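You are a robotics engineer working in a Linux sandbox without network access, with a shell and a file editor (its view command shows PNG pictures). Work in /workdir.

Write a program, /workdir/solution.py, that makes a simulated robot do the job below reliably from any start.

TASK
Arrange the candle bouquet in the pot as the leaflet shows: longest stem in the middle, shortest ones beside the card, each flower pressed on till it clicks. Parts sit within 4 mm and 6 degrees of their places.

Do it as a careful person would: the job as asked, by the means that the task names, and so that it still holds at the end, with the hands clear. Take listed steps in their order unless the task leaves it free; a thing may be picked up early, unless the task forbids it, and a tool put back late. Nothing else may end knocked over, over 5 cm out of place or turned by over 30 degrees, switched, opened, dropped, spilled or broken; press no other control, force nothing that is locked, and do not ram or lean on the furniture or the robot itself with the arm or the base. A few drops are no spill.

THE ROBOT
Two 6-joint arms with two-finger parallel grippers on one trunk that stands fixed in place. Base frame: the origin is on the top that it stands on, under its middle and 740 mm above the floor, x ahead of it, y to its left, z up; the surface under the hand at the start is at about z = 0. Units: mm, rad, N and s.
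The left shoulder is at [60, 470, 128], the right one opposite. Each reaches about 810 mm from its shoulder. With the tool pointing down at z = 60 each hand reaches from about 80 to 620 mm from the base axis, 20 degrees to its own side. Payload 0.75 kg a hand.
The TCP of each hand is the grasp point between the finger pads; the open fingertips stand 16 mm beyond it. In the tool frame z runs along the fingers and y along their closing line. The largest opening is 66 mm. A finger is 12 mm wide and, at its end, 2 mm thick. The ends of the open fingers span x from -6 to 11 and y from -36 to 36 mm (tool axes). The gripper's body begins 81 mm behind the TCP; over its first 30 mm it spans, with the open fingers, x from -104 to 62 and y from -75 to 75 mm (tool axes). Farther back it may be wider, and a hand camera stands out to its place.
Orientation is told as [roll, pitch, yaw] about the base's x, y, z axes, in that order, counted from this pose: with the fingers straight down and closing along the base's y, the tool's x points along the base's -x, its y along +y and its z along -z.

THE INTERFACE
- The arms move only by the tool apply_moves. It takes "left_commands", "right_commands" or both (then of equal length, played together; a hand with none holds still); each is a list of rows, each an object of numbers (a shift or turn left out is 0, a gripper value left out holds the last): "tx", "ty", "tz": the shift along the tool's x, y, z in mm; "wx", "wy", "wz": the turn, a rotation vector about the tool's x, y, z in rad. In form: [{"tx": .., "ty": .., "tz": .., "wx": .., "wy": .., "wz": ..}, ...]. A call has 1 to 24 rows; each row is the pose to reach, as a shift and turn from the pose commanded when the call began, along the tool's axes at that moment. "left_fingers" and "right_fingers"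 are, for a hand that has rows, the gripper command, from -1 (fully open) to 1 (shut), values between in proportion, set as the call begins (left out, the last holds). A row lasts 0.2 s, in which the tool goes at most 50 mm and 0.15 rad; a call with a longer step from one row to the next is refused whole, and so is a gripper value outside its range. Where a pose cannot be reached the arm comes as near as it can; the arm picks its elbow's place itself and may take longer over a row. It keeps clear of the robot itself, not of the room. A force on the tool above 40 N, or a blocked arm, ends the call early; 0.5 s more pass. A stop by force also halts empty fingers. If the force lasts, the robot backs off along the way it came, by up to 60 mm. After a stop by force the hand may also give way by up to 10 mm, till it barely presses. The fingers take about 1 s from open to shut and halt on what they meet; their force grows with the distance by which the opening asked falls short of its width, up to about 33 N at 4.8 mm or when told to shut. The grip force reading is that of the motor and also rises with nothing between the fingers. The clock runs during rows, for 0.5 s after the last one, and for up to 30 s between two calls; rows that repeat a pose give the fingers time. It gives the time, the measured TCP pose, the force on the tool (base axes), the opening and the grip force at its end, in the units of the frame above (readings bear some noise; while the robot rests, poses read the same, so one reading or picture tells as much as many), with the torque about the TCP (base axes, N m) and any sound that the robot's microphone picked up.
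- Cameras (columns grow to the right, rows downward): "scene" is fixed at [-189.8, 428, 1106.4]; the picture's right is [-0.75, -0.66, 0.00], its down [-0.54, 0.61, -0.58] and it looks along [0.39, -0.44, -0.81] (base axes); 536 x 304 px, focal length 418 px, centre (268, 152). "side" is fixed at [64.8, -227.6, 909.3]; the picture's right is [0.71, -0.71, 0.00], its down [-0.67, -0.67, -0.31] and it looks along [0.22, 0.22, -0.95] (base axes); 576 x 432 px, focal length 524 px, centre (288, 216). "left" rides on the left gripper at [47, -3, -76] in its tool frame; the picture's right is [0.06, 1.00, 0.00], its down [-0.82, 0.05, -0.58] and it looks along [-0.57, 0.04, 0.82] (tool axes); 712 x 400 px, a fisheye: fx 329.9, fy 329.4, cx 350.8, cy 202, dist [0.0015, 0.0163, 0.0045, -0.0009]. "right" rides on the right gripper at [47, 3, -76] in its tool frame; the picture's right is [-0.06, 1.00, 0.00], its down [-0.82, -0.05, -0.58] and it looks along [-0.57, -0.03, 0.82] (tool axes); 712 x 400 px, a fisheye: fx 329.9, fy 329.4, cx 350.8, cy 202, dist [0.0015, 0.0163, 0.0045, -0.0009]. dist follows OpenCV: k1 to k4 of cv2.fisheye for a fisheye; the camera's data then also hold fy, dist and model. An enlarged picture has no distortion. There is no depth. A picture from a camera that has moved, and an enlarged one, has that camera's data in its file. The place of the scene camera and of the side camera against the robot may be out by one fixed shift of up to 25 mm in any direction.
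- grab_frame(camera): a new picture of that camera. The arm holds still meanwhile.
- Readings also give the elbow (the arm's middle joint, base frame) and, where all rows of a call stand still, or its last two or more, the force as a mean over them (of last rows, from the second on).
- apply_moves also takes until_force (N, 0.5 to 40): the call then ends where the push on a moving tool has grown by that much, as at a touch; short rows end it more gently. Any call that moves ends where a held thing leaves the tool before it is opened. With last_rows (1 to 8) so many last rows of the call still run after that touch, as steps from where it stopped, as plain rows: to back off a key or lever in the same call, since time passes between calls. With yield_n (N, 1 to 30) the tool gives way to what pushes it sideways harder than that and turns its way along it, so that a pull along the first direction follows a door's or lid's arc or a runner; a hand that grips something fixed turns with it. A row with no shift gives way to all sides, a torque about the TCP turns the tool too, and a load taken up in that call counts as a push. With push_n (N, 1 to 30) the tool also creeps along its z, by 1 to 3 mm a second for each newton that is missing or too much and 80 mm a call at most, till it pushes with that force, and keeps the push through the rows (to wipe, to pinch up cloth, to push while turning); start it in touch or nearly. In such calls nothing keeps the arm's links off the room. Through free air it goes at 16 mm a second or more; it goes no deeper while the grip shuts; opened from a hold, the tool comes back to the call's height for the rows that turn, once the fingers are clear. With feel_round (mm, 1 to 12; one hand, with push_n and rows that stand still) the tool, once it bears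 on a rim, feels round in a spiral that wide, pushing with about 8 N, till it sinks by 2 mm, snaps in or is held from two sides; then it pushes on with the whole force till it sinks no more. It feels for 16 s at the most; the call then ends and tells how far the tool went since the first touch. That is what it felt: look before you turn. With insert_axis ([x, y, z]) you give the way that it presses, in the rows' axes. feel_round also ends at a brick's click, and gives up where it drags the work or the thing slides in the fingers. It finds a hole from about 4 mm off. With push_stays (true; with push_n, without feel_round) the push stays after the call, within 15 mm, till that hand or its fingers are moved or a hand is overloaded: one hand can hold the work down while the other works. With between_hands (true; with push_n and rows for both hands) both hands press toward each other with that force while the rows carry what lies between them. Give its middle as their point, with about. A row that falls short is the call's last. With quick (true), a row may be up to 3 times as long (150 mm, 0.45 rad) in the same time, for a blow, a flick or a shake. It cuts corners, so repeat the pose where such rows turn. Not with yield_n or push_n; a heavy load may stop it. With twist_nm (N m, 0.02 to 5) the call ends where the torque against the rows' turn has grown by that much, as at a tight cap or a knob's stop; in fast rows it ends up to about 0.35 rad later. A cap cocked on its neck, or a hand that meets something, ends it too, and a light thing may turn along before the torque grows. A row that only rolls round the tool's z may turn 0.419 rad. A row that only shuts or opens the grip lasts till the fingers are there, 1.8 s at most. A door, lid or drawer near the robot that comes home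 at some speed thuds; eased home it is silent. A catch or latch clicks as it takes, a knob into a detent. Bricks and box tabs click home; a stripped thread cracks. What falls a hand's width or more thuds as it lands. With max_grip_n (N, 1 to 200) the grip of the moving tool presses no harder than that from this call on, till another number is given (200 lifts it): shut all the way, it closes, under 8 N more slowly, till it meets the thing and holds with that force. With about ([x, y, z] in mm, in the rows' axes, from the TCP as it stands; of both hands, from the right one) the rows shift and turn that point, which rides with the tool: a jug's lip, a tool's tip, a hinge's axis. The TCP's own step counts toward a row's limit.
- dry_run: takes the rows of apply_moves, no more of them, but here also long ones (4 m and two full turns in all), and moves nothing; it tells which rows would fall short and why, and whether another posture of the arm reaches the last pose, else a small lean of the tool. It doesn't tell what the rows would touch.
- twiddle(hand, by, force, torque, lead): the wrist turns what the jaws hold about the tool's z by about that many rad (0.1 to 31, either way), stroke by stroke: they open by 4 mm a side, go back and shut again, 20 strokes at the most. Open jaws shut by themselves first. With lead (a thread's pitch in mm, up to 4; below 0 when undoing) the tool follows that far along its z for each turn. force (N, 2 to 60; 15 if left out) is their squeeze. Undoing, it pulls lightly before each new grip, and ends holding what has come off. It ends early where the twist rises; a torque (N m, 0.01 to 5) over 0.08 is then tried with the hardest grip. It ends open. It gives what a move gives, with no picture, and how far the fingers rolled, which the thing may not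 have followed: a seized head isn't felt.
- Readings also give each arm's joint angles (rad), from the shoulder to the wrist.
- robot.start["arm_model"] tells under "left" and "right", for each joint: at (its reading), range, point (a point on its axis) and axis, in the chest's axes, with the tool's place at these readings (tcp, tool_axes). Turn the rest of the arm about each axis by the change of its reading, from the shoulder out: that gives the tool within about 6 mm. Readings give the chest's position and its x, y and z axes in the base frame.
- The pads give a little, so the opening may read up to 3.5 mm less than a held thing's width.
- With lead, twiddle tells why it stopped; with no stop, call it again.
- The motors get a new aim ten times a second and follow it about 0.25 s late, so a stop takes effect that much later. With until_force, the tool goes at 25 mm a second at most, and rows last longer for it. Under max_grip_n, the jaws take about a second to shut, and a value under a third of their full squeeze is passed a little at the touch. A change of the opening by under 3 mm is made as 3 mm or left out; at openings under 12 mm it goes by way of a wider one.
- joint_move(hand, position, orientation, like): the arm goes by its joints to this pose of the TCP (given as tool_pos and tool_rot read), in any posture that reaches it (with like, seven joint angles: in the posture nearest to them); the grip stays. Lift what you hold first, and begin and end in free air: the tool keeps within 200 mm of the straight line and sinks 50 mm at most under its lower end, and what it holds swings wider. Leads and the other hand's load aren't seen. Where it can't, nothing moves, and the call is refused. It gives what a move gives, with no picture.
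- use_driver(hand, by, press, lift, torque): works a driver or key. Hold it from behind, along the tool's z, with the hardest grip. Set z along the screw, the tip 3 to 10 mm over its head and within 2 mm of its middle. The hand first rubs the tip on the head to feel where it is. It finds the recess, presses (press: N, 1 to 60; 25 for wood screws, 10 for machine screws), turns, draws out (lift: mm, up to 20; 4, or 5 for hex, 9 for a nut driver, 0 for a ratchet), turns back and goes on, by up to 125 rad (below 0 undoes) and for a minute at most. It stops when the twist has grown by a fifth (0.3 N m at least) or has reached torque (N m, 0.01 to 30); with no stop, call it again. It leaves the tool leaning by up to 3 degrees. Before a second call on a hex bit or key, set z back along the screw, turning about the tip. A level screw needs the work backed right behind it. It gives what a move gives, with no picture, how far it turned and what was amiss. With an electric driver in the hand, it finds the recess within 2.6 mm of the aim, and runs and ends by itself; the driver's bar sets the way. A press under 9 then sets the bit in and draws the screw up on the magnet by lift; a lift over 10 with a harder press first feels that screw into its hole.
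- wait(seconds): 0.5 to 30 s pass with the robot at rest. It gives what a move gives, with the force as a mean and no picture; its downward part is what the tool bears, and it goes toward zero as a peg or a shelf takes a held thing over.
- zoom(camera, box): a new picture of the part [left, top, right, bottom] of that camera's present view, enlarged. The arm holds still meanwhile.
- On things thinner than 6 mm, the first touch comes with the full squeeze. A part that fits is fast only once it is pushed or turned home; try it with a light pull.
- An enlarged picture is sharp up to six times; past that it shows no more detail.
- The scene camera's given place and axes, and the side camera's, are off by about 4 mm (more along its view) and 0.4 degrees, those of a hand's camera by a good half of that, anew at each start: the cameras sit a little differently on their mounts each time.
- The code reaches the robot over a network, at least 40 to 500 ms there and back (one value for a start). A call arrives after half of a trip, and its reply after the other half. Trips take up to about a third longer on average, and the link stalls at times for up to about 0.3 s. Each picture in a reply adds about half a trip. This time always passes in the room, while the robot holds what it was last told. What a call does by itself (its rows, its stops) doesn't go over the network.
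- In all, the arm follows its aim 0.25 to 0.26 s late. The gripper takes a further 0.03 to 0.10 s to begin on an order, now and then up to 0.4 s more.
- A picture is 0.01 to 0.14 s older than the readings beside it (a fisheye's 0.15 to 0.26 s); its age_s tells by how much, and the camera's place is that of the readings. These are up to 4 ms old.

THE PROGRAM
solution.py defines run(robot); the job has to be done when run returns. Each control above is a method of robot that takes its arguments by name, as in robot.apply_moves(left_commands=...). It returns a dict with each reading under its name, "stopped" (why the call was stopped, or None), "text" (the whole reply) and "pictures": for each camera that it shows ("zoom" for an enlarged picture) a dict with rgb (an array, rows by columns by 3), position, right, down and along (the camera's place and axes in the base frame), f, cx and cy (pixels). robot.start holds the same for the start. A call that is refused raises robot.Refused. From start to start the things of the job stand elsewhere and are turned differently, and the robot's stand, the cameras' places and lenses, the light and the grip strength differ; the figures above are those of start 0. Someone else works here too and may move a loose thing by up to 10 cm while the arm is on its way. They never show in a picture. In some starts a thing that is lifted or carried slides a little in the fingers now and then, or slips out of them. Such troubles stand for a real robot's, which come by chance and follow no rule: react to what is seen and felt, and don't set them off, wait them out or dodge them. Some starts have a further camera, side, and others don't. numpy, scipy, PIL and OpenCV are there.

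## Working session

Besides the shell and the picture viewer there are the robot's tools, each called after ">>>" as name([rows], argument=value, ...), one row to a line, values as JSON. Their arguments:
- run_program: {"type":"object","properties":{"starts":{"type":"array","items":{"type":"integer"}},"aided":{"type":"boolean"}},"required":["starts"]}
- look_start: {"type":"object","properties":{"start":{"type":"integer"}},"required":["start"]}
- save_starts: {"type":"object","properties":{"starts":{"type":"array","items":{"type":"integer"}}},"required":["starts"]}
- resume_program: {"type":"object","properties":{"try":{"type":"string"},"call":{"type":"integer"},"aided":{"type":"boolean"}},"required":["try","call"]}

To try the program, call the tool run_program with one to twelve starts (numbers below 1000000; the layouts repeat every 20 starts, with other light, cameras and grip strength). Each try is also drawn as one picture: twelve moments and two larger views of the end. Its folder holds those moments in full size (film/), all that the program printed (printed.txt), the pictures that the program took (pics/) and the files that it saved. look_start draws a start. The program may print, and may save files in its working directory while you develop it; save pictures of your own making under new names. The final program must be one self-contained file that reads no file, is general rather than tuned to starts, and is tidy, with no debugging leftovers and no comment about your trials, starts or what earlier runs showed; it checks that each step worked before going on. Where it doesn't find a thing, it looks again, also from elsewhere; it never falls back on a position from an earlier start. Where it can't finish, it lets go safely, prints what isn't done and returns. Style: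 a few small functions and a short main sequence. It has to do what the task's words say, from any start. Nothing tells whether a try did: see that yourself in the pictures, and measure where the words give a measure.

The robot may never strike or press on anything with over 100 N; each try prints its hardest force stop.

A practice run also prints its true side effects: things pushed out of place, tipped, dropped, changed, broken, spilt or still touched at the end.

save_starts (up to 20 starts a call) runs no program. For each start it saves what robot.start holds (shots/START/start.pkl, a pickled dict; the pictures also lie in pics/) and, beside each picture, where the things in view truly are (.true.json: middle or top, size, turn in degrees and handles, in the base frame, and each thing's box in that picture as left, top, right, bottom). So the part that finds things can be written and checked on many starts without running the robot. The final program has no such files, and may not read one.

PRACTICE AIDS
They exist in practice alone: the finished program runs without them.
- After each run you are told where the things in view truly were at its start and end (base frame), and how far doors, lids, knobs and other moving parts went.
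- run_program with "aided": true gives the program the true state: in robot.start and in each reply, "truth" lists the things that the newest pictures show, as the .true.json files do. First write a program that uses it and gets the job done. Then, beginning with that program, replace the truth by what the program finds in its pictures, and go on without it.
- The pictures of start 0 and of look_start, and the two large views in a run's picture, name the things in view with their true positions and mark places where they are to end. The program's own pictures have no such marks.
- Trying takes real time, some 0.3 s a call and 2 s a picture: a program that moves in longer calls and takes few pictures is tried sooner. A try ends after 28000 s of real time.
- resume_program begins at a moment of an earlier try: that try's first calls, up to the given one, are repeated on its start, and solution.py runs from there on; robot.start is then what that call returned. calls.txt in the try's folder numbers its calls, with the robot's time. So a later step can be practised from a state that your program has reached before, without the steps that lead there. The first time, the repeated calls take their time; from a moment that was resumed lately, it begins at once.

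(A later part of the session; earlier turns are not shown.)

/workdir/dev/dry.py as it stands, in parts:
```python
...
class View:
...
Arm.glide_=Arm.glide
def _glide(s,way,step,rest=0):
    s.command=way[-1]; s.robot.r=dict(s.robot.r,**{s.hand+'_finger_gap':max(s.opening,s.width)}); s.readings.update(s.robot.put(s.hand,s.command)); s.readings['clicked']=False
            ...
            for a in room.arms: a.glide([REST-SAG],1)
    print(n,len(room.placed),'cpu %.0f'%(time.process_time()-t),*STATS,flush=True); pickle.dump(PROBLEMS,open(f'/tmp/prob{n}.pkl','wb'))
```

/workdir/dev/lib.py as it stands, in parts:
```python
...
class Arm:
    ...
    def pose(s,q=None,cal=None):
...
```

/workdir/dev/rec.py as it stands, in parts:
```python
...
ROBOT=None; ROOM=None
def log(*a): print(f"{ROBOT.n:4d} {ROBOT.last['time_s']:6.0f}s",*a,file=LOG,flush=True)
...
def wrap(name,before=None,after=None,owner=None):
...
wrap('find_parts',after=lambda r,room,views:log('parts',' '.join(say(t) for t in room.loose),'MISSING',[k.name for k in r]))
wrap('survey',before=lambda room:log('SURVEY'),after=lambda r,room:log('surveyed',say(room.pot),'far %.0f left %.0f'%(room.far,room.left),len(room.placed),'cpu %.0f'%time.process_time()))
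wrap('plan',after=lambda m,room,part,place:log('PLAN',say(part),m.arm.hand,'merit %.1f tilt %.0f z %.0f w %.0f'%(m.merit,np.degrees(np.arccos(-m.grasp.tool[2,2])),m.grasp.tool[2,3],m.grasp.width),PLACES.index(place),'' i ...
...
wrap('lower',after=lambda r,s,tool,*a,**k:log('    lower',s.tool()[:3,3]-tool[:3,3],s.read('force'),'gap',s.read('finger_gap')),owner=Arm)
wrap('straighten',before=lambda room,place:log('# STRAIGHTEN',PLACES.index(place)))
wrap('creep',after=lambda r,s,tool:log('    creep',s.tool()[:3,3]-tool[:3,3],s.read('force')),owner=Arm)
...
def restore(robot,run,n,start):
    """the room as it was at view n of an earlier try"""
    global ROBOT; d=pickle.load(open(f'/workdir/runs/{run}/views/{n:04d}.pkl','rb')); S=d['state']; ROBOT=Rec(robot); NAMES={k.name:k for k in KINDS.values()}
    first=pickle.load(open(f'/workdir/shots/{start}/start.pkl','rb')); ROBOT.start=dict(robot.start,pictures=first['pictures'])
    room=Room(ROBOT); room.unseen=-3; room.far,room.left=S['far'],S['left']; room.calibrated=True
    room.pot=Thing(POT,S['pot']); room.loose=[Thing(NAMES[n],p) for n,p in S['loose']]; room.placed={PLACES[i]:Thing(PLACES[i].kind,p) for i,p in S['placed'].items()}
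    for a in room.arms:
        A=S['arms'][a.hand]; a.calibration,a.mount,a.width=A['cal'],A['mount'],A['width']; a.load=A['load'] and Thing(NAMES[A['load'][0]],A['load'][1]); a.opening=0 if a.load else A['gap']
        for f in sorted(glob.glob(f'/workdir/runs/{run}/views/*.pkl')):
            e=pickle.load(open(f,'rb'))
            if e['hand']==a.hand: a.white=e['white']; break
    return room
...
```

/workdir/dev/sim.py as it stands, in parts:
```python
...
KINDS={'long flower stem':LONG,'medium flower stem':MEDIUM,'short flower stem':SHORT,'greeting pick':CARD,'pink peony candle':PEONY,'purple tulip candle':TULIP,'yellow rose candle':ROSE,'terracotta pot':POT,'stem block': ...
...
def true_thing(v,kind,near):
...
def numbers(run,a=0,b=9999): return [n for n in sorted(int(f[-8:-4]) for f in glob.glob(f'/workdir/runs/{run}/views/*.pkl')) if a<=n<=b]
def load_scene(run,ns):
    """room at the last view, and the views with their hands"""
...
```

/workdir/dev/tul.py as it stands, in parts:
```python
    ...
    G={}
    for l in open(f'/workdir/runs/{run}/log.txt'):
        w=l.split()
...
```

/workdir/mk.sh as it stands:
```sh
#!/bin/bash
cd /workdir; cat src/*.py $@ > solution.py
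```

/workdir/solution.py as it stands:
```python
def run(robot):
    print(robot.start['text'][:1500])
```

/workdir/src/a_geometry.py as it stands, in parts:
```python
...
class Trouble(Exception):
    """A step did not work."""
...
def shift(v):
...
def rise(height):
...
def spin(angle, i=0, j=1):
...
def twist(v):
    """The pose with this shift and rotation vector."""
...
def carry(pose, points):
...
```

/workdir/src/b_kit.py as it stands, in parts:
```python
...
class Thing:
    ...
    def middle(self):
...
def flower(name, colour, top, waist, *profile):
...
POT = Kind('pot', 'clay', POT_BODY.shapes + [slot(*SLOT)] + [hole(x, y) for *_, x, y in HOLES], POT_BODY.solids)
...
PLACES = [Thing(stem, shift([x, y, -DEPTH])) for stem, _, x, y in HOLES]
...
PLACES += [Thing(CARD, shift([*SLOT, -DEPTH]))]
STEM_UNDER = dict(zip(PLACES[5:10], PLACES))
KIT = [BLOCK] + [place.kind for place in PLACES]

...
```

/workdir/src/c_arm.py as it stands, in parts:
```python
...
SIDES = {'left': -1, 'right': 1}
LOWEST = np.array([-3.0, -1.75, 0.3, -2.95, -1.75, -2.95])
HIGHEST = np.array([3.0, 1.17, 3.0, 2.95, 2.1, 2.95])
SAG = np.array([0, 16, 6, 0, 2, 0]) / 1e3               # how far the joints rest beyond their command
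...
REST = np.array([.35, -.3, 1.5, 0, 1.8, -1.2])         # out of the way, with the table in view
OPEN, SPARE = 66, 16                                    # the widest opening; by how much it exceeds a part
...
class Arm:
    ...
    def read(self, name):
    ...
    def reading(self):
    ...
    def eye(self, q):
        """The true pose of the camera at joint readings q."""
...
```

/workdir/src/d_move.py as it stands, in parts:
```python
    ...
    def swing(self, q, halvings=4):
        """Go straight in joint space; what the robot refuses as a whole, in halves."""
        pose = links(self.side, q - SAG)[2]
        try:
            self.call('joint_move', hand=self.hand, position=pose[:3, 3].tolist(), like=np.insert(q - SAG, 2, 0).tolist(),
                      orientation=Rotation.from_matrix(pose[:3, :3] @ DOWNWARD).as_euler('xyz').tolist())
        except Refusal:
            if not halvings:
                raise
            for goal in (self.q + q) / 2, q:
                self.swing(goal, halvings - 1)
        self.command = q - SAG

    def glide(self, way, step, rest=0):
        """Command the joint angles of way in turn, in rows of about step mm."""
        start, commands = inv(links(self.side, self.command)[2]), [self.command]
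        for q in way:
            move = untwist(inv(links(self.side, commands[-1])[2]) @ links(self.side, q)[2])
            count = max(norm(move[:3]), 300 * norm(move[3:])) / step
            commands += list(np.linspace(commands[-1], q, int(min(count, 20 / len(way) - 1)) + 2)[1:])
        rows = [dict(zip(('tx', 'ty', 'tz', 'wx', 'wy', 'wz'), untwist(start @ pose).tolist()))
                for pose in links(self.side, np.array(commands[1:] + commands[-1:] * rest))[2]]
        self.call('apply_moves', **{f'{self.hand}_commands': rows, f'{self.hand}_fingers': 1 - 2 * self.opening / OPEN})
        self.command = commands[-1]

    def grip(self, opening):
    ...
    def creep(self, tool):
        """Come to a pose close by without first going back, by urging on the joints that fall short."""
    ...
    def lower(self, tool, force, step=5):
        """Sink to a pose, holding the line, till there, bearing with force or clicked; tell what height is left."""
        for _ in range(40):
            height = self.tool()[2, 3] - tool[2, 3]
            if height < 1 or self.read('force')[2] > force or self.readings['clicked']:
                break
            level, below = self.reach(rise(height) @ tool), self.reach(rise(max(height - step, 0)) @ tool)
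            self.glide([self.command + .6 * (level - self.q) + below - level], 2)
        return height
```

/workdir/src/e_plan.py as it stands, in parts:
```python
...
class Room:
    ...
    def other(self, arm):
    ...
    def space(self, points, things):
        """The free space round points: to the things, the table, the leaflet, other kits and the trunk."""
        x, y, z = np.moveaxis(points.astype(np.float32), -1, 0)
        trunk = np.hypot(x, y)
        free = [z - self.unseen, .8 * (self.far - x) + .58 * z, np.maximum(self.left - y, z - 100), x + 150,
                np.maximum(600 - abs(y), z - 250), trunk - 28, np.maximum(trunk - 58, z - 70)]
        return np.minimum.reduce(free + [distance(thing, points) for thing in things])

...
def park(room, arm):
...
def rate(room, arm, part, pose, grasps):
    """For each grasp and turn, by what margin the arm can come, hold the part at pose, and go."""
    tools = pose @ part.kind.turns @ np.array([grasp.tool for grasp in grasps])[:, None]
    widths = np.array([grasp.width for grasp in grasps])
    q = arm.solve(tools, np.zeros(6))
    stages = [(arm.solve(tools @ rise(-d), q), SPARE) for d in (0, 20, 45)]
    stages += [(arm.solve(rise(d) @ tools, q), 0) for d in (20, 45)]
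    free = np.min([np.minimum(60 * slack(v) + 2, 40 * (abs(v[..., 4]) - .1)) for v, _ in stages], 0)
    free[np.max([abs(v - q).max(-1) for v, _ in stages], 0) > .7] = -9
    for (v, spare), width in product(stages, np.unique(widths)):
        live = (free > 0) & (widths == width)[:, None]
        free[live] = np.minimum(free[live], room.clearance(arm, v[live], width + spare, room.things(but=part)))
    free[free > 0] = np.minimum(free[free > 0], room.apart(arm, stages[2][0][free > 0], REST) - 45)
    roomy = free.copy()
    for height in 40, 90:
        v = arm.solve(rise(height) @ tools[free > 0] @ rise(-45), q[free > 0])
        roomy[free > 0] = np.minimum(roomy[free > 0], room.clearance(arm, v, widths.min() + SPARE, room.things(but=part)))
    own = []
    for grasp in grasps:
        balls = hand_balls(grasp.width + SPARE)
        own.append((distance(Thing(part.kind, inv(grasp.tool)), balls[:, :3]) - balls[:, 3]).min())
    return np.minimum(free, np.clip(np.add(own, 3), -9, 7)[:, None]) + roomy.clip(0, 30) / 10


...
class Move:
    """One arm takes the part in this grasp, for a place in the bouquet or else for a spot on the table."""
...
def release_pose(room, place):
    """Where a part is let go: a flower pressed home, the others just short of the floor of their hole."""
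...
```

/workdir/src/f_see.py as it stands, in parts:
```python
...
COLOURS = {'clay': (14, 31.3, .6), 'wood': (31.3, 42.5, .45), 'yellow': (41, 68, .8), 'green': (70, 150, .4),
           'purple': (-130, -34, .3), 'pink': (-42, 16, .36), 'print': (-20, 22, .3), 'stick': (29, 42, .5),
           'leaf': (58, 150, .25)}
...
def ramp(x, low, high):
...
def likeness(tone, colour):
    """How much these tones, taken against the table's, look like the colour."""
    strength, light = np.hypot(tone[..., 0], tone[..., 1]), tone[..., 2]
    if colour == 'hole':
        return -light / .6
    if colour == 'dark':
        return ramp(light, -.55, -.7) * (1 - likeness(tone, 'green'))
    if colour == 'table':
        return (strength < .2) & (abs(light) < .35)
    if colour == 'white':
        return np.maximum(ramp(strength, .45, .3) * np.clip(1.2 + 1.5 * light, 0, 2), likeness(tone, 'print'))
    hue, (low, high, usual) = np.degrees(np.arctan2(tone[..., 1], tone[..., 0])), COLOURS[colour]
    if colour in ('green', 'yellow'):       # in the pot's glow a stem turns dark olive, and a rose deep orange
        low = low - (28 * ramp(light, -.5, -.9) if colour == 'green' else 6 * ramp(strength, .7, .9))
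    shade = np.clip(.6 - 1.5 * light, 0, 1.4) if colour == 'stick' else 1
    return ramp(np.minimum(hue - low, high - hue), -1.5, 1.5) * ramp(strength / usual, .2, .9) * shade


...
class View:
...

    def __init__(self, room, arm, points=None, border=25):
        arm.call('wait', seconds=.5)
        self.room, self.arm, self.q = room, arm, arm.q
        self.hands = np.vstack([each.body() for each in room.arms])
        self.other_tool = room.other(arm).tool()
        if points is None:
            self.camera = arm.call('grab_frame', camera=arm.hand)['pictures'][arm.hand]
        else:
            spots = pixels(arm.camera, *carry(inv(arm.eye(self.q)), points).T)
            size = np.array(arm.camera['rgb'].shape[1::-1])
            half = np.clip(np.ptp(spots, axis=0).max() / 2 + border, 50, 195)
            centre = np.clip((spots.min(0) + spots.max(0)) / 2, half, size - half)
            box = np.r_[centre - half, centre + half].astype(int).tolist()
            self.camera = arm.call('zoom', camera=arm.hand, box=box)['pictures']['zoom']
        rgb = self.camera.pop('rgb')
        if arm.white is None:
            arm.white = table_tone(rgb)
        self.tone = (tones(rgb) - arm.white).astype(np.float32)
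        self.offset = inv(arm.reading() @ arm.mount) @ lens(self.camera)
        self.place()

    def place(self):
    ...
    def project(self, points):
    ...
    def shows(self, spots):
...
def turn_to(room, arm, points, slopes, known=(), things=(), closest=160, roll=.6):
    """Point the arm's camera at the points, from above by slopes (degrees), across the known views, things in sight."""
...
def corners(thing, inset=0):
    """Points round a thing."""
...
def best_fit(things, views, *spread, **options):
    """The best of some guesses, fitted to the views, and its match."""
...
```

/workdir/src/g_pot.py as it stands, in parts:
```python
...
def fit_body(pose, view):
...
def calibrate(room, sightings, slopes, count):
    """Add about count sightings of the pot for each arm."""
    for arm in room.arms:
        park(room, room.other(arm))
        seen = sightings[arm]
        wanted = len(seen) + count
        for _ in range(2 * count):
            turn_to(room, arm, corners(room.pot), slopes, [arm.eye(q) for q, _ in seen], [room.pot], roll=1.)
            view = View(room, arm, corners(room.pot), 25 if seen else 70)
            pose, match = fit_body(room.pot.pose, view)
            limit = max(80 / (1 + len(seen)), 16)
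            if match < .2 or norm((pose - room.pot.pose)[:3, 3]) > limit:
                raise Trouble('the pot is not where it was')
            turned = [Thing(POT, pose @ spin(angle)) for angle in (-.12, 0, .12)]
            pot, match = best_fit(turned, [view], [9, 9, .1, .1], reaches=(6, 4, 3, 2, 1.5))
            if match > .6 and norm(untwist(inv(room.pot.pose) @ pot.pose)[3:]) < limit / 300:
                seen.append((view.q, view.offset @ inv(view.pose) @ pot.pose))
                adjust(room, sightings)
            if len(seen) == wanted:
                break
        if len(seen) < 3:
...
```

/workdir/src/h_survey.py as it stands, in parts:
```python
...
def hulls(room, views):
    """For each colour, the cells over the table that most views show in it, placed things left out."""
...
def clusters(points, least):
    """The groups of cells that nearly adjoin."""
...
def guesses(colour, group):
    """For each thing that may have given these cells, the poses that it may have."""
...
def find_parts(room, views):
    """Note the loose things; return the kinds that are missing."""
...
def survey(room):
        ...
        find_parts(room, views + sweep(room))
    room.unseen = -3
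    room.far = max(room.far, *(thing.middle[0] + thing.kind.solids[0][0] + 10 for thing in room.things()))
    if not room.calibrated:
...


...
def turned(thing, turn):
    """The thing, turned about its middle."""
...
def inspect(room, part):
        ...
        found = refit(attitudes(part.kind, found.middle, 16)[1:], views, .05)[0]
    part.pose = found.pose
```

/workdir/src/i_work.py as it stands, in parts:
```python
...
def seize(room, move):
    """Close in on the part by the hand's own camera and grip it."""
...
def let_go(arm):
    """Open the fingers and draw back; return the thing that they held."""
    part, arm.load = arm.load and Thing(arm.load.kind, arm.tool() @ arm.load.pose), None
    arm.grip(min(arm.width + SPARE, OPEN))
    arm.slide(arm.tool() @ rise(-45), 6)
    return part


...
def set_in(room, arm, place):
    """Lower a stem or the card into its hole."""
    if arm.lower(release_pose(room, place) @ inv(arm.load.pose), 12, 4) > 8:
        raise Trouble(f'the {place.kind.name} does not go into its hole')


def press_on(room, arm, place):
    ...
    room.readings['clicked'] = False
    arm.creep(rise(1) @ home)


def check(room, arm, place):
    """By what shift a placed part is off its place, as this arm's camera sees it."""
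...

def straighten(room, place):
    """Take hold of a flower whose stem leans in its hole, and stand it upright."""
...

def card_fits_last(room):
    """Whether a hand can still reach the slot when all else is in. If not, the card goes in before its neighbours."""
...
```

```bash
cd /workdir && ./lg 020_start15 1066 1142 | cut -c1-150; ./lg 020_start15 600 642 | cut -c1-150 | grep -v "measure"
```

```text
1066 check [1061, 1066] greet[491.7 11.7 77.1 y96 t1.6](493 15 77 y-83 t0) m0.39 d [ 0.9 -0.3 0.3 0.1 -1.3 -0.4]
1066 CHECK 10 1.2 [ 0.5 -1. 0.1] true 0.9 t0
1066 # STRAIGHTEN 5
1073 seize [1073] peony[446.1 2.9 214.5 y97 t0.1](448 6 215 y-151 t2) m0.82 d [-0.2 0.5 0.1 0. 0. -0. ]
1074 settle [-1.9 -0.2 4.5] [1.7, -0.5, 4.2]
1078 seize [1078] peony[445.9 3.2 214.4 y97 t0.1](448 6 215 y-151 t2) m0.82 d [ 0.3 0.2 -0.1 0. 0. -0. ]
1080 settle [-0.4 1.1 -0.1] [-10.3, 8.9, -3.8]
1090 check [1085, 1090] peony[446.0 1.8 214.4 y96 t0.1](448 4 214 y-151 t2) m0.73 d [-1.8 -0.1 0. 0. -0. 0. ]
1090 CHECK 5 6.7 [ 4.3 -5. -1.1] true 7.0 t2
1093 settle [ 1.4 1.5 -0. ] [15.3, -11.1, 3.2]
1103 check [1098, 1103] peony[444.7 4.3 217.3 y96 t0.0](444 11 218 y-151 t1) m0.41 d [ 2.6 0.7 2.9 -0. 0. 0. ]
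1103 CHECK 5 4.6 [ 3.3 -2.6 1.8] true 3.1 t1
1106 settle [ 1.4 2. -0.1] [8.4, -6.1, 0.3]
1115 check [1111, 1115] peony[442.4 4.3 218.3 y96 t0.0](442 17 217 y-151 t3) m0.47 d [ 0.3 2.7 0.9 -0. 0. -0. ]
1115 CHECK 5 3.8 [ 0.6 -2.5 2.8] true 7.7 t3
1118 settle [ 0. -0.6 -0. ] [14.3, -11.8, 2.1]
1126 check [1122, 1126] peony[438.2 5.9 219.5 y96 t0.1](441 19 217 y-151 t4) m0.44 d [ 1.7 4. 1.2 -0. 0. -0. ]
1126 CHECK 5 5.5 [-3.5 -1.3 4. ] true 9.8 t4
1129 settle [-2.9 -2.1 0.6] [13.5, -11.8, 2.4]
1130 let go left [-1.9, 1.5, -2.4] 48.1
1142 check [1138, 1142] peony[439.5 1.3 214.6 y97 t0.1](441 4 215 y-151 t2) m0.76 d [-3.9 -0.6 -4.9 -0. -0. 0. ]
1142 CHECK 5 5.8 [-2.5 -5.1 -0.9] true 5.9 t2
600 settle [-0.2 -0.4 -0.2] [9.2, 11.3, 5.4]
603 lower [ 1.6 -0.4 0.2] [11.7, 14.7, 4.8] gap 44.3
619 # apply_moves None snap
619 lower [ 0.4 -0.5 14.6] [-6.7, -5.7, 12.9] gap 44.3
630 creep [-1.1 0.9 1.7] [-10.3, -10.5, -6.8]
630 let go right [-10.3, -10.5, -6.8] 44.3
642 check [638, 642] peony[446.1 3.9 214.5 y97 t0.1](448 6 215 y-150 t2) m0.78 d [-3.2 -3.6 -1. 0. -0.1 -0. ]
642 CHECK 5 4.9 [ 3.9 -2.8 -1. ] true 5.3 t2
```

```bash
cd /workdir
grep -h -B2 -A3 feel_round dev/*.py old/*/*.py runs/00*/solution.py runs/01[0-3]*/solution.py 2>/dev/null | grep feel_round | sort -u | cut -c1-260; cat > /tmp/a.py <<'E'
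exec(open('/workdir/dev/sim.py').read())
for run,a,b in (('020_start4',1229,1267),('020_start18',1010,1050)):
    room,V=load_scene(run,numbers(run,a,b)); H=hulls(room,V); print(len(V),{k:len(v) for k,v in H.items()})
    for g in clusters(H['white'],5):
        print(len(g),g.mean(0),np.ptp(g,axis=0))
        for things in guesses('white',g):
            for t in things:
                r=best_fit([t],V,[5,4,.04,.1],52,shake=1,reaches=(12,8,6,5)); print('   ',t.middle,t.pose[:3,2],r[0].middle,'%.2f'%r[1])
    ims=[]
    c=true_thing(V[0],CARD,np.zeros(3)) or [true_thing(v,CARD,np.zeros(3)) for v in V if true_thing(v,CARD,np.zeros(3))][0]
    for v in V:
        s=v.project(np.array([[153,-35,4] if '4' in run else [250,107,4]]))
        if v.shows(s)[0]:
            u,w=s[0].astype(int); least=v.tone[...,2]-norm(v.tone[...,:2],axis=-1); th=ndimage.white_tophat(least,25)
            print(v.n,v.hand,np.round(v.tone[w,u]*100),'tophat %.2f'%th[w,u],'like %.2f'%likeness(v.tone[w,u],'white'),end=' | ')
    print()
E
python3 /tmp/a.py
```

```text
        r=L.send([L.cmd]*2,push_n=8,feel_round=4,insert_axis=ax.tolist()); print(r['text'][:900].split('truth')[0]); L.rep('felt')
    r=R.send([R.cmd]*2,push_n=22,feel_round=4,insert_axis=ax.tolist()); print(brief(r)); R.rep('felt')
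12 {'leaf': 0, 'pink': 809, 'purple': 134, 'yellow': 2395, 'wood': 18849, 'white': 6639}
307 [159.6 -53.6   9.6] [44. 36. 28.]
    [159.6 -53.6   8.6] [0. 0. 1.] [159.4 -49.2   4.7] 0.01
    [159.9 -54.6   9.6] [-0.3  1.   0. ] [158.8 -51.3   3.2] 0.02
    [159.4 -52.6   9.6] [ 0.3 -1.   0. ] [158.2 -52.6   2.9] 0.02
701 [355.1 337.8 133.9] [ 68.  60. 124.]
2320 [406.6 330.4  29.2] [52. 68. 96.]
5 [387.2 344.8 174.8] [4. 8. 8.]
143 [430.6 342.4 129.5] [16. 44. 40.]
    [430.6 342.4 128.5] [0. 0. 1.] [429.8 347.6 130.4] 0.04
    [429.7 342.1 129.5] [1.  0.2 0. ] [425.7 333.2 120.4] 0.04
    [431.6 342.6 129.5] [-1.  -0.2  0. ] [424.7 333.1 118.9] 0.05
10 [483.2 167.2 171.6] [16.  8. 20.]
6 [484.7 142.7 167.3] [12.  4. 12.]
1223 [521.5 173.5  79.8] [ 56. 112. 176.]
28 [498.6 -81.3  24.9] [12. 20. 36.]
    [498.6 -81.3  23.9] [0. 0. 1.] [499.2 -85.   17.4] 0.11
    [497.6 -81.2  24.9] [ 1.  -0.1  0. ] [490.2 -92.7  22.1] 0.06
    [499.6 -81.4  24.9] [-1.   0.1  0. ] [488.6 -87.1  20.3] 0.10
1743 [526.5  43.  144.6] [ 48. 196. 140.]
15 [506.4 254.4   9.5] [ 8.  4. 16.]
88 [534.9 -98.6 165. ] [24. 32. 44.]
    [534.9 -98.6 164. ] [0. 0. 1.] [540.8 -97.5 164.4] 0.01
    [534.  -98.3 165. ] [ 0.9 -0.3  0. ] [530.5 -93.5 165.9] 0.01
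    [535.9 -98.9 165. ] [-0.9  0.3  0. ] [535.9 -98.9 165. ] 0.00
14 [525.7 -72.6  69.7] [12.  8. 12.]
10 [534.  114.   99.2] [16.  4. 12.]
1232 left [36. 25. 22.] tophat 0.00 like 0.15 | 1235 left [38. 27. 21.] tophat 0.00 like 0.00 | 1238 left [30. 21.  0.] tophat 0.00 like 0.67 | 1241 left [38. 28. 13.] tophat 0.00 like 0.00 | 1247 left [36. 25. 25.] tophat 0.00 like 0.06 | 1251 right [29. 20. 31.] tophat 0.22 like 1.03 | 1254 right [34. 24. 26.] tophat 0.00 like 0.36 | 1257 right [34. 25. 38.] tophat 0.03 like 0.39 | 1260 right [31. 22. 31.] tophat 0.00 like 0.75 | 1263 right [33. 21. 29.] tophat 0.02 like 0.67 | 1266 right [35. 25. 37.] tophat 0.00 like 0.23 | 
12 {'leaf': 0, 'pink': 771, 'purple': 5, 'yellow': 2701, 'wood': 18483, 'white': 4939}
269 [231.7 103.9   9.2] [28. 40. 24.]
    [231.7 103.9   8.2] [0. 0. 1.] [238.6 104.6   7.6] 0.02
    [230.7 103.7   9.2] [1.  0.2 0. ] [232.1 103.7   3.9] 0.02
    [232.7 104.    9.2] [-1.  -0.2  0. ] [231.2 103.5   3.9] 0.02
28 [348.6 308.3 155.7] [12. 32. 20.]
    [348.6 308.3 154.7] [0. 0. 1.] [341.1 296.9 158. ] 0.03
    [347.6 308.2 155.7] [1.  0.1 0. ] [347.7 291.  153.5] 0.05
    [349.6 308.4 155.7] [-1.  -0.1  0. ] [347.6 291.3 153.5] 0.05
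293 [376.5 327.8 116.2] [24. 72. 52.]
772 [499.4 339.5 160. ] [116.  68.  52.]
2752 [457.9 327.3  28.9] [56. 88. 80.]
28 [461.9  97.1 175. ] [24. 24.  8.]
    [461.9  97.1 174. ] [0. 0. 1.] [462.   92.4 169.1] 0.02
    [462.1  96.2 175. ] [-0.2  1.   0. ] [459.8 105.6 174.4] 0.01
    [461.7  98.1 175. ] [ 0.2 -1.   0. ] [457.6 103.1 169.6] 0.05
15 [462.4 343.2 134. ] [ 4. 24.  8.]
307 [529.3  66.6 151.7] [ 32. 132.  68.]
90 [529.1 -35.9  19.9] [20. 32. 44.]
    [529.1 -35.9  18.9] [0. 0. 1.] [533.7 -36.2   9.6] 0.09
    [528.2 -35.6  19.9] [ 0.9 -0.3  0. ] [521.6 -37.3  21.8] 0.06
    [530.  -36.3  19.9] [-0.9  0.3  0. ] [526.5 -38.3  18.7] 0.09
55 [529.1 237.2 136.3] [20. 28. 64.]
    [529.1 237.2 135.3] [0. 0. 1.] [533.2 242.7 134.4] 0.04
    [528.2 237.6 136.3] [ 0.9 -0.4  0. ] [529.9 242.5 133.1] 0.05
    [530.  236.9 136.3] [-0.9  0.4  0. ] [531.3 237.6 138.6] 0.03
88 [532.   21.8  22.5] [16. 36. 36.]
    [532.   21.8  21.5] [0. 0. 1.] [538.   20.    6.4] 0.07
    [531.   21.9  22.5] [ 1.  -0.1  0. ] [531.9  24.9  13.9] 0.06
    [532.9  21.7  22.5] [-1.   0.1  0. ] [530.8  23.5  16.5] 0.11
9 [536.4  -4.4 101.1] [ 8. 12. 12.]
203 [538.3 185.3  44. ] [  8.  56. 108.]
6 [536.7 210.7 127.3] [8. 4. 4.]
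1014 left [37. 26. 28.] tophat 0.00 like 0.00 | 1017 left [37. 25. 23.] tophat 0.02 like 0.05 | 1020 left [31. 21. 22.] tophat 0.00 like 0.77 | 1023 left [36. 26.  6.] tophat 0.00 like 0.07 | 1026 left [39. 28. 22.] tophat 0.00 like 0.00 | 1029 left [37. 26. 16.] tophat 0.07 like 0.03 | 1033 right [29. 19. 11.] tophat 0.00 like 0.92 | 1036 right [   7.    2. -132.] tophat 0.06 like 0.08 | 1039 right [29. 20.  8.] tophat 0.00 like 0.91 | 1042 right [   8.   10. -191.] tophat 0.07 like 0.00 | 1045 right [36. 26. 26.] tophat 0.12 like 0.10 | 
```

```bash
cd /workdir && cat > dev/cardtest.py <<'E'
exec(open('/workdir/dev/sim.py').read())
import re
def cases():
    out=[]
    for run in sorted(glob.glob('/workdir/runs/017_*')+glob.glob('/workdir/runs/02[0-9]_*')):
        try: L=open(run+'/log.txt').read().split('\n')
        except: continue
        seen=set(); k=0
        for l in L:
            m=re.search(r'(fit|best) (\w+) \[([\d, ]+)\] greet\[',l)
            if m and m[2] in('refit','seize','measure','check') and m[3] not in seen:
                seen.add(m[3]); k+=m[2]=='check'
                if m[2]!='check' or k<4: out.append((run.split('/')[-1],m[2],eval('['+m[3]+']')))
    return out
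def truth_card(run,V,room):
    T=V[-1].truth; c=[t for t in T if KINDS.get(t['name']) is CARD]
    if not c: return
    P=None
    for n in numbers(run,0,V[-1].n)[::-1][:30]:
        d=pickle.load(open(f'/workdir/runs/{run}/views/{n:04d}.pkl','rb')); p=[t for t in d['truth'] if KINDS.get(t['name']) is POT]
        if p: P=p[0]; break
    sh=room.pot.pose[:3,3]-[*P['centre'][:2],75]; t=c[0]; y=np.radians(t['yaw'])
    if t['tilt']>45: return [Thing(CARD,shift(np.add(t['centre'],sh))@spin(y)@spin(s*np.pi/2,1,2)@rise(-32)) for s in (1,-1)]
    return [Thing(CARD,shift(np.add(t['centre'],sh))@spin(y)@rise(-32))]
base=likeness
def v1(tone,colour):
    strength, light = np.hypot(tone[..., 0], tone[..., 1]), tone[..., 2]
    if colour=='white':
        warm=ramp(tone[...,0],.08,.16)
        return np.maximum(ramp(strength,.48,.36)*(np.clip(1.2+2.5*light,.3,2.7)+warm),1.5*base(tone,'print'))
    if colour=='stick':
        hue=np.degrees(np.arctan2(tone[...,1],tone[...,0]))
        return ramp(np.minimum(hue-27,44-hue),-1.5,1.5)*ramp(strength/.5,.2,.8)*np.clip(1.2-1.5*light,.6,2)
    return base(tone,colour)
VAR={'base':base,'v1':v1}
if __name__=='__main__':
  R=np.random.default_rng(1); tot={k:[] for k in VAR}
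  for run,what,ns in cases():
    room,V=load_scene(run,ns); C=truth_card(run,V,room)
    if not C: continue
    line='%s %-7s %4d'%(run[:3]+run[9:],what,ns[-1]); tw=[twist(R.normal(0,1,6)*[2,2,1.5,.03,.03,.04]) for _ in range(3)]
    for name,f in VAR.items():
        likeness=f; res=[]
        for w in tw:
            t,m=best_fit([turned(c,w) for c in C],V,[5,4,.1,.2],52,shake=1,reaches=(8,5,4,3,2,1.5)); c=min(C,key=lambda c:norm(c.middle-t.middle))
            res.append(np.r_[t.middle-c.middle,m,np.degrees(np.arccos(min(1,t.pose[:3,2]@c.pose[:3,2])))])
        res=np.array(res); tot[name].append([np.median(res[:,3]),norm(res[:,:3],axis=1).mean(),norm(res[:,:3].std(0)),res[:,4].mean(),len(ns)])
        line+=' | m%.2f e%.1f s%.1f a%.1f'%tuple(tot[name][-1][:4])
    if '-v' in sys.argv: print(line)
  for name,r in tot.items():
    r=np.array(r)
    for k in (1,2):
        s=r[r[:,4]==k]; print(name,k,len(s),'match pct',np.round(100*np.percentile(s[:,0],[5,25,50])),'err',np.percentile(s[:,1],[50,90,100]),'scatter',np.percentile(s[:,2],[50,90,100]),'ang',np.percentile(s[:,3],[50,90,100]))
E
timeout 570 python3 dev/cardtest.py
```

```text
base 1 24 match pct [39. 56. 72.] err [2.3 5.3 7.9] scatter [0.6 1.9 2.8] ang [2.4 4.3 6.2]
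base 2 28 match pct [31. 55. 65.] err [1.6 3.1 4.1] scatter [0.1 1.4 1.8] ang [1.5 3.6 5.3]
v1 1 24 match pct [61. 77. 81.] err [2.8 5.2 9.2] scatter [0.4 1.9 3.1] ang [2.4 3.4 4.7]
v1 2 28 match pct [49. 70. 73.] err [1.7 2.4 4.2] scatter [0.2 1.2 1.4] ang [1.4 2.7 4.1]
```

```bash
cd /workdir && python3 - <<'E'
p='src/f_see.py'; s=open(p).read()
s=s.replace("""    if colour == 'white':
        return np.maximum(ramp(strength, .45, .3) * np.clip(1.2 + 1.5 * light, 0, 2), likeness(tone, 'print'))
""","""    if colour == 'white':                   # brighter than the table, or warmer, in the glow of the block or the pot
        plain = np.clip(1.2 + 2.5 * light, .3, 2.7) + ramp(tone[..., 0], .08, .16)
        return np.maximum(ramp(strength, .48, .36) * plain, 1.5 * likeness(tone, 'print'))
""")
s=s.replace("'stick': (29, 42, .5)","'stick': (27, 44, .45)").replace("np.clip(.6 - 1.5 * light, 0, 1.4)","np.clip(1.2 - 1.5 * light, .6, 2)")
open(p,'w').write(s)
E
cat > dev/surveytest.py <<'E'
exec(open('/workdir/dev/sim.py').read())
import re
def sweeps(run):
    L=open(f'/workdir/runs/{run}/log.txt').read().split('\n'); out=[]; cur=None
    for l in L:
        m=re.search(r's pot pot.* (\[[\d, ]+\])$',l)
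        if m: cur=eval(m[1])
        if ' surveyed ' in l and cur: out.append((cur,int(l.split()[0]))); cur=None
    return out
def load_survey(run,ns,end):
    room,_=load_scene(run,[numbers(run,end+1)[0] if numbers(run,end+1) else ns[-1]]); A={a.hand:a for a in room.arms}
    _,V=load_scene(run,ns)
    for v in V: v.arm=A[v.hand]; v.room=room; v.place()
    return room,V
if __name__=='__main__':
  for run in sys.argv[1:]:
    S=sweeps(run)
    for ns,end in S[:5]:
        room,V=load_survey(run,ns,end); T=[]
        for v in V: T+=[t for t in v.truth or [] if t['name'] in KINDS and not any(o['name']==t['name'] and norm(np.subtract(o['centre'],t['centre']))<5 for o in T)]
        miss=find_parts(room,V); out=[]
        for t in room.loose:
            c=(t.pose@rise(t.kind.length/2))[:3,3]; e=min([norm(c-o['centre']) for o in T if KINDS[o['name']] is t.kind]+[99])
            m=best_fit([t],V,[5,4,.04,.1],t.kind.centre,shake=1,reaches=(6,5))[1]; out.append('%s%.0f/%.0f'%(t.kind.name[0],e,m*100))
        print(run,ns[0],len(V),*out,'MISS' if miss else '',*[k.name for k in miss],flush=True)
E
(OMP_NUM_THREADS=1 timeout 570 python3 dev/surveytest.py 020_start4 020_start18 017_start0 017_start3 > /tmp/d1.txt 2>&1 &) ; OMP_NUM_THREADS=1 timeout 570 python3 dev/surveytest.py 020_start11 020_start15 017_start5 017_start10 > /tmp/d2.txt 2>&1; sleep 20; cat /tmp/d1.txt /tmp/d2.txt
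```

```text
020_start4 69 12 b4/69 t6/81 r5/77 r7/63 p6/68 t2/69 m6/66 l8/61 m8/68 s7/70 s6/52 g4/48 
020_start4 374 11 b4/71 r7/87 t6/81 t4/77 r3/72 p5/68 s5/72 g99/45 s6/56 
020_start4 444 11 b4/64 r7/94 t6/94 r5/76 p6/76 t3/75 s7/63 g99/49 s7/36 
020_start4 1129 12 b4/77 g3/55 
020_start4 1232 12 b4/66 g4/39 
020_start18 5 12 b6/75 r5/78 t4/74 r3/70 t9/65 p5/58 m6/63 s7/71 l6/55 m9/61 s4/65 g5/52 
020_start18 1014 12 b6/72 g4/44 
020_start18 1093 12 b6/70 g4/45 
020_start18 1172 12 b5/77 g5/39 
020_start18 1249 12 b6/73 g4/42 
017_start0 5 12 b6/79 r7/87 r6/79 t5/77 l6/81 m6/83 t3/70 p7/73 m6/77 s7/74 s6/74 g6/59 
017_start0 191 12 b6/80 r8/86 t5/84 t6/84 p7/78 r6/66 m7/73 s7/82 m8/72 s8/74 g6/55 
020_start11 5 12 b6/83 r4/85 t3/79 r6/77 t3/75 m7/76 p5/60 s5/76 l8/59 m8/68 s4/65 g5/61 
020_start11 123 12 b6/71 r3/90 r3/86 t3/75 t4/69 p5/60 m6/71 l6/58 s5/72 m5/59 s10/55 g5/53 
020_start11 503 11 b4/83 r2/73 r4/70 t4/68 s4/76 t7/51 p3/45 
020_start11 953 12 b5/78 r3/82 r3/67 
020_start11 1047 11 b99/49 r5/95 
020_start15 5 12 b1/85 r4/90 t3/83 t3/85 l5/85 r5/76 p3/69 m4/85 s4/90 m4/76 s2/75 g2/56 
017_start5 5 12 b8/75 r7/84 t6/81 r6/72 l8/74 m10/71 m10/72 t9/59 s7/69 s7/66 p6/44 g6/59 
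017_start5 700 12 b7/53 g99/76 r8/71 r8/73 t5/70 
017_start10 5 12 b1/82 r1/87 r3/87 t7/78 t5/76 m3/84 l3/75 s3/85 m4/74 p3/55 s2/76 g2/63 
```

```bash
cd /workdir && python3 - <<'E'
def sub(p,*pairs):
    s=open(p).read()
    for a,b in pairs:
        assert s.count(a)==1,(p,a,s.count(a))
        s=s.replace(a,b)
    open(p,'w').write(s)
sub('src/c_arm.py',("LOWEST = np.array([-3.0, -1.75, 0.3, -2.95, -1.75, -2.95])","LOWEST = np.array([-3.0, -1.75, 0.5, -2.95, -1.75, -2.95])     # a straighter elbow may flip over"))
sub('src/d_move.py',
("""                self.swing(goal, halvings - 1)
        self.command = q - SAG
""","""                self.swing(goal, halvings - 1)
        self.command = q - SAG
        if norm((self.tool() - self.tool(q))[:3, 3]) > 40:
            raise Trouble(f'the {self.hand} arm has not arrived')
"""),
("""    def glide(self, way, step, rest=0):""","""    def glide(self, way, step, rest=0, **options):"""),
("""f'{self.hand}_fingers': 1 - 2 * self.opening / OPEN})""","""f'{self.hand}_fingers': 1 - 2 * self.opening / OPEN},
                  **options)"""),
("""        return height

""","""        return height

    def feel(self):
        \"\"\"Feel round for a hole while pressing lightly down.\"\"\"
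        self.glide([self.command], 1, rest=1, push_n=8, feel_round=4, insert_axis=(-self.reading()[2, :3]).tolist())
        self.command = self.q

"""))
sub('src/e_plan.py',
('''        """The free space round points: to the things, the table, the leaflet, other kits and the trunk."""
        x, y, z = np.moveaxis(points.astype(np.float32), -1, 0)
        trunk = np.hypot(x, y)
        free = [z - self.unseen, .8 * (self.far - x) + .58 * z, np.maximum(self.left - y, z - 100), x + 150,
                np.maximum(600 - abs(y), z - 250), trunk - 28, np.maximum(trunk - 58, z - 70)]
''','''        """The free space round points. The table counts as lower for fingertips, which may touch it."""
        x, y, z = np.moveaxis(points.astype(np.float32), -1, 0)
        table, trunk = np.maximum(z + 3, np.minimum(3 * z + 6, 9)), np.hypot(x, y)
        leaflet, next_kit = .8 * (self.far - x) + .58 * z, np.maximum(self.left - y, z - 100)
        free = [table - self.unseen, leaflet, next_kit, x + 150, 640 - x, 620 - abs(y), trunk - 28, np.maximum(trunk - 58, z - 70)]
'''),
("""    for (v, spare), width in product(stages, np.unique(widths)):""","""    limber = free.clip(0, 30) / 20
    for (v, spare), width in product(stages, np.unique(widths)):"""),
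("""+ roomy.clip(0, 30) / 10
""","""+ roomy.clip(0, 30) / 10 + limber - 1
"""))
sub('src/h_survey.py',("    room.unseen = -3\n","    room.unseen = 0\n"),
("    part.pose = found.pose\n","    lowest = min(carry(found.pose, piece)[:, 2].min() for _, pieces in part.kind.shapes for piece in pieces)\n    part.pose = rise(-lowest * (lowest < 2.5)) @ found.pose\n"))
sub('src/g_pot.py',
("""        seen = sightings[arm]
        wanted = len(seen) + count
        for _ in range(2 * count):
            turn_to(room, arm, corners(room.pot), slopes, [arm.eye(q) for q, _ in seen], [room.pot], roll=1.)
            view = View(room, arm, corners(room.pot), 25 if seen else 70)
            pose, match = fit_body(room.pot.pose, view)
            limit = max(80 / (1 + len(seen)), 16)
            if match < .2 or norm((pose - room.pot.pose)[:3, 3]) > limit:
                raise Trouble('the pot is not where it was')
""","""        seen = sightings[arm]
        wanted, eyes = len(seen) + count, [arm.eye(q) for q, _ in seen]
        for _ in range(2 * count):
            turn_to(room, arm, corners(room.pot), slopes, eyes, [room.pot], roll=1.)
            pose, match = fit_body(room.pot.pose, View(room, arm))
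            limit = max(80 / (1 + len(seen)), 16)
            if match < .2 or norm((pose - room.pot.pose)[:3, 3]) > limit:
                raise Trouble('the pot is not where it was')
            view = View(room, arm, corners(Thing(POT, pose)))
            eyes.append(view.pose)
"""),("if match > .6 and","if match > .5 and"))
sub('src/f_see.py',("points=None, border=25):","points=None):"),("/ 2 + border, 50","/ 2 + 25, 50"))
s=open('src/i_work.py').read()
a=s.index('def straighten(room, place):'); b=s.index('def card_fits_last')
s=s[:a]+'''def straighten(room, flower, lean):
    """Stand a leaning flower upright by closing the fingers on it where it should be."""
    moves = []
    for arm in room.arms:
        for grasp, margins in zip(flower.kind.grasps, rate(room, arm, flower, flower.pose, flower.kind.grasps)):
            for tool, margin in zip(flower.kind.turns @ grasp.tool, margins):
                closing = (flower.pose @ tool)[:3, 1]
                merit = margin - grasp.cost - 3 * max(5 - margin, 0) - 2 * norm(np.cross(closing, lean))
                moves.append(Move(merit, arm, flower, replace(grasp, tool=tool @ shift([0, -closing @ lean, 0]))))
    move = max(moves, key=lambda move: move.merit)
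    if move.merit < -10:
        raise Trouble(f'the {flower.kind.name} leans and cannot be reached')
    seize(room, move)
    tool = move.arm.tool()
    across = lean - tool[:3, 1] * (tool[:3, 1] @ lean)
    if norm(across) > 1.2:
        move.arm.creep(shift(-across) @ tool)
    let_go(move.arm)
    park(room, move.arm)


def review(room):
    """The holes are loose enough to let a tall flower lean out of its place; straighten those that do."""
    arm, further = room.arms[int(room.pot.middle[1] < 0)], {place: np.zeros(3) for place in TALL}
    for _ in range(9):
        park(room, room.other(arm))
        leans = {place: check(room, arm, place) * [1, 1, 0] for place in TALL}
        place = max(TALL, key=lambda place: norm(leans[place]))
        if norm(leans[place]) < 3:
            return
        straighten(room, room.placed[place], .9 * leans[place] + further[place])
        further[place] += .2 * leans[place]
    raise Trouble('a flower keeps leaning')


'''+s[b:]
open('src/i_work.py','w').write(s)
sub('src/i_work.py',
("""    if arm.lower(release_pose(room, place) @ inv(arm.load.pose), 12, 4) > 8:
        raise Trouble(f'the {place.kind.name} does not go into its hole')
""","""    tool = release_pose(room, place) @ inv(arm.load.pose)
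    if arm.lower(tool, 12, 4) > 8:
        arm.feel()
    if arm.tool()[2, 3] - tool[2, 3] > 8:
        raise Trouble(f'the {place.kind.name} does not go into its hole')
"""),
("    arm.creep(rise(1) @ home)\n","    arm.creep(rise(1) @ release_pose(room, place) @ inv(arm.load.pose))\n"),
("""    arm.grip(min(arm.width + SPARE, OPEN))
""","""    for opening in arm.read('finger_gap') + 4, arm.width + SPARE:
        arm.grip(min(opening, OPEN))
"""))
sub('src/b_kit.py',("STEM_UNDER = dict(zip(PLACES[5:10], PLACES))\n","STEM_UNDER, TALL = dict(zip(PLACES[5:10], PLACES)), PLACES[5:8]\n"))
for p in ('dev/sim.py','dev/rec.py'):
    s=open(p).read().replace('room.unseen=-3','room.unseen=0'); open(p,'w').write(s)
sub('dev/rec.py',("wrap('straighten',before=lambda room,place:log('# STRAIGHTEN',PLACES.index(place)))","wrap('straighten',before=lambda room,f,lean:log('# STRAIGHTEN',f.kind.name,lean))\nwrap('feel',after=lambda r,s:log('# FEEL',ROBOT.last['text'].split('time_s')[0][:200],s.tool()[:3,3]),owner=Arm)"))
sub('dev/dry.py',("def _glide(s,way,step,rest=0):","def _glide(s,way,step,rest=0,**k):"),("    print(n,len(room.placed)","""    for pl in TALL if len(room.placed)==11 else ():
        for a in (0,1,2):
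            try: straighten(room,room.placed[pl],4*np.array([np.cos(a),np.sin(a),0])); STATS.append('s')
            except Trouble as e: STATS.append('<%s>'%e); [x.glide([REST-SAG],1) for x in room.arms]
    print(n,len(room.placed)"""))
E
(OMP_NUM_THREADS=1 timeout 575 python3 dev/dry.py 0 7 11 15 4 18 14 17 3 5 > /tmp/d1.txt 2>&1 &) ; OMP_NUM_THREADS=1 timeout 575 python3 dev/dry.py 19 1 2 6 8 9 12 13 16 10 > /tmp/d2.txt 2>&1; cat /tmp/d1.txt /tmp/d2.txt
```

```text
0 11 cpu 37 0l8 1r5 <no free way for the right arm ['take', 'seize', 'approach']> 1l5 2l8 10l6 3l7 10l6 4l5 5r8 7l4 6r8 9l8 8r8 10l6 s s s s s s s s s
7 11 cpu 35 0l8 1r6 2l7 10l6 3l7 10l6 4l5 5r8 7l8 6r8 9l8 8r8 10l6 s s s s s s s s s
11 11 cpu 41 0l8 2l9 1l8 10l-14 10l6 4r6 3l7 5r8 6l8 7r8 8l8 9r8 s s s s s s s s s
15 11 cpu 38 0l8 2r9 1l8 10r-29 10r7 4r7 3l5 5r8 6l7 7r8 8l7 9r7 s s s s s s s s s
4 11 cpu 41 0l8 1l9 2l8 10lR3 3r4 10lR3 4l7 5r8 6l7 7l8 8r8 9r8 10lR4 10r5 s s s s s s s s s
18 11 cpu 48 0l8 2l8 1l7 10lR3 3lR3 10lR4 3r5 10lR4 4l5 5r8 6l7 7l2 8r8 9r8 10lR3 10r4 s s s s s s s s s
14 11 cpu 39 0l8 1l7 2l8 10l5 3l7 10l5 4l6 5r8 7l8 6r8 9r8 8r8 10l5 s s s s s s s s s
17 11 cpu 43 0l8 1l7 2l7 10l6 3l7 10l6 4l7 5r8 7l8 6r7 9r8 8r8 10l6 s s s s s s s s s
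3 11 cpu 36 0l8 1r7 2l8 10l6 3l7 10l6 4l7 5r8 7l8 6r8 9l8 8r8 10l6 s s s s s s s s s
19 11 cpu 46 0l8 1r7 2l8 10l5 3l7 10l5 4l5 5r8 7l4 6r8 9r8 8r8 10l5 s s s s s s s s s
1 11 cpu 40 0l9 2l7 1l8 10l6 4l7 10l6 3l6 5r8 6r8 7r8 9l8 8r8 10l6 s s s s s s s s s
2 11 cpu 38 0l8 1l6 2l8 10l6 3l7 10l6 4l7 5r8 7rR6 7l8 6r8 9l8 8r8 10l6 s s s s s s s s s
6 11 cpu 34 0l8 1r8 2l7 10l6 3l5 10l6 4l5 5r8 7l6 6r8 9l8 8r8 10l6 s s s s s s s s s
8 11 cpu 35 0l8 1l7 2l7 10l6 3l7 10l6 4l5 5r8 7l8 6r8 9l8 8r8 10l6 s s s s s s s s s
9 11 cpu 37 0l8 1l8 2l7 10l5 3l7 10l5 4l5 5r8 7l7 6r8 9l8 8r8 10l5 s s s s s s s s s
12 11 cpu 33 0l8 1l7 2l7 10l6 3l6 10l6 4l5 5l8 7l8 6r8 9l8 8r8 10l6 s s s s s s s s s
13 11 cpu 35 0l8 1r9 2l8 10r6 3l7 10r6 4l5 5r8 7r7 6r8 9r8 8r8 10r6 s s s s s s s s s
16 11 cpu 34 0l8 1r7 2l8 10r6 3l7 10r6 4l7 5r8 7l8 6r7 9l8 8r8 10r6 s s s s s s s s s
10 11 cpu 37 0l8 1l7 2l8 10l6 3l7 10l6 4l6 5r8 7l8 6r8 9l8 8r8 10l6 s s s s s s s s s
```

```bash
cd /workdir && ./mk.sh dev/rec.py && python3 -c "import ast;ast.parse(open('solution.py').read())"
```

```text
(no output)
```

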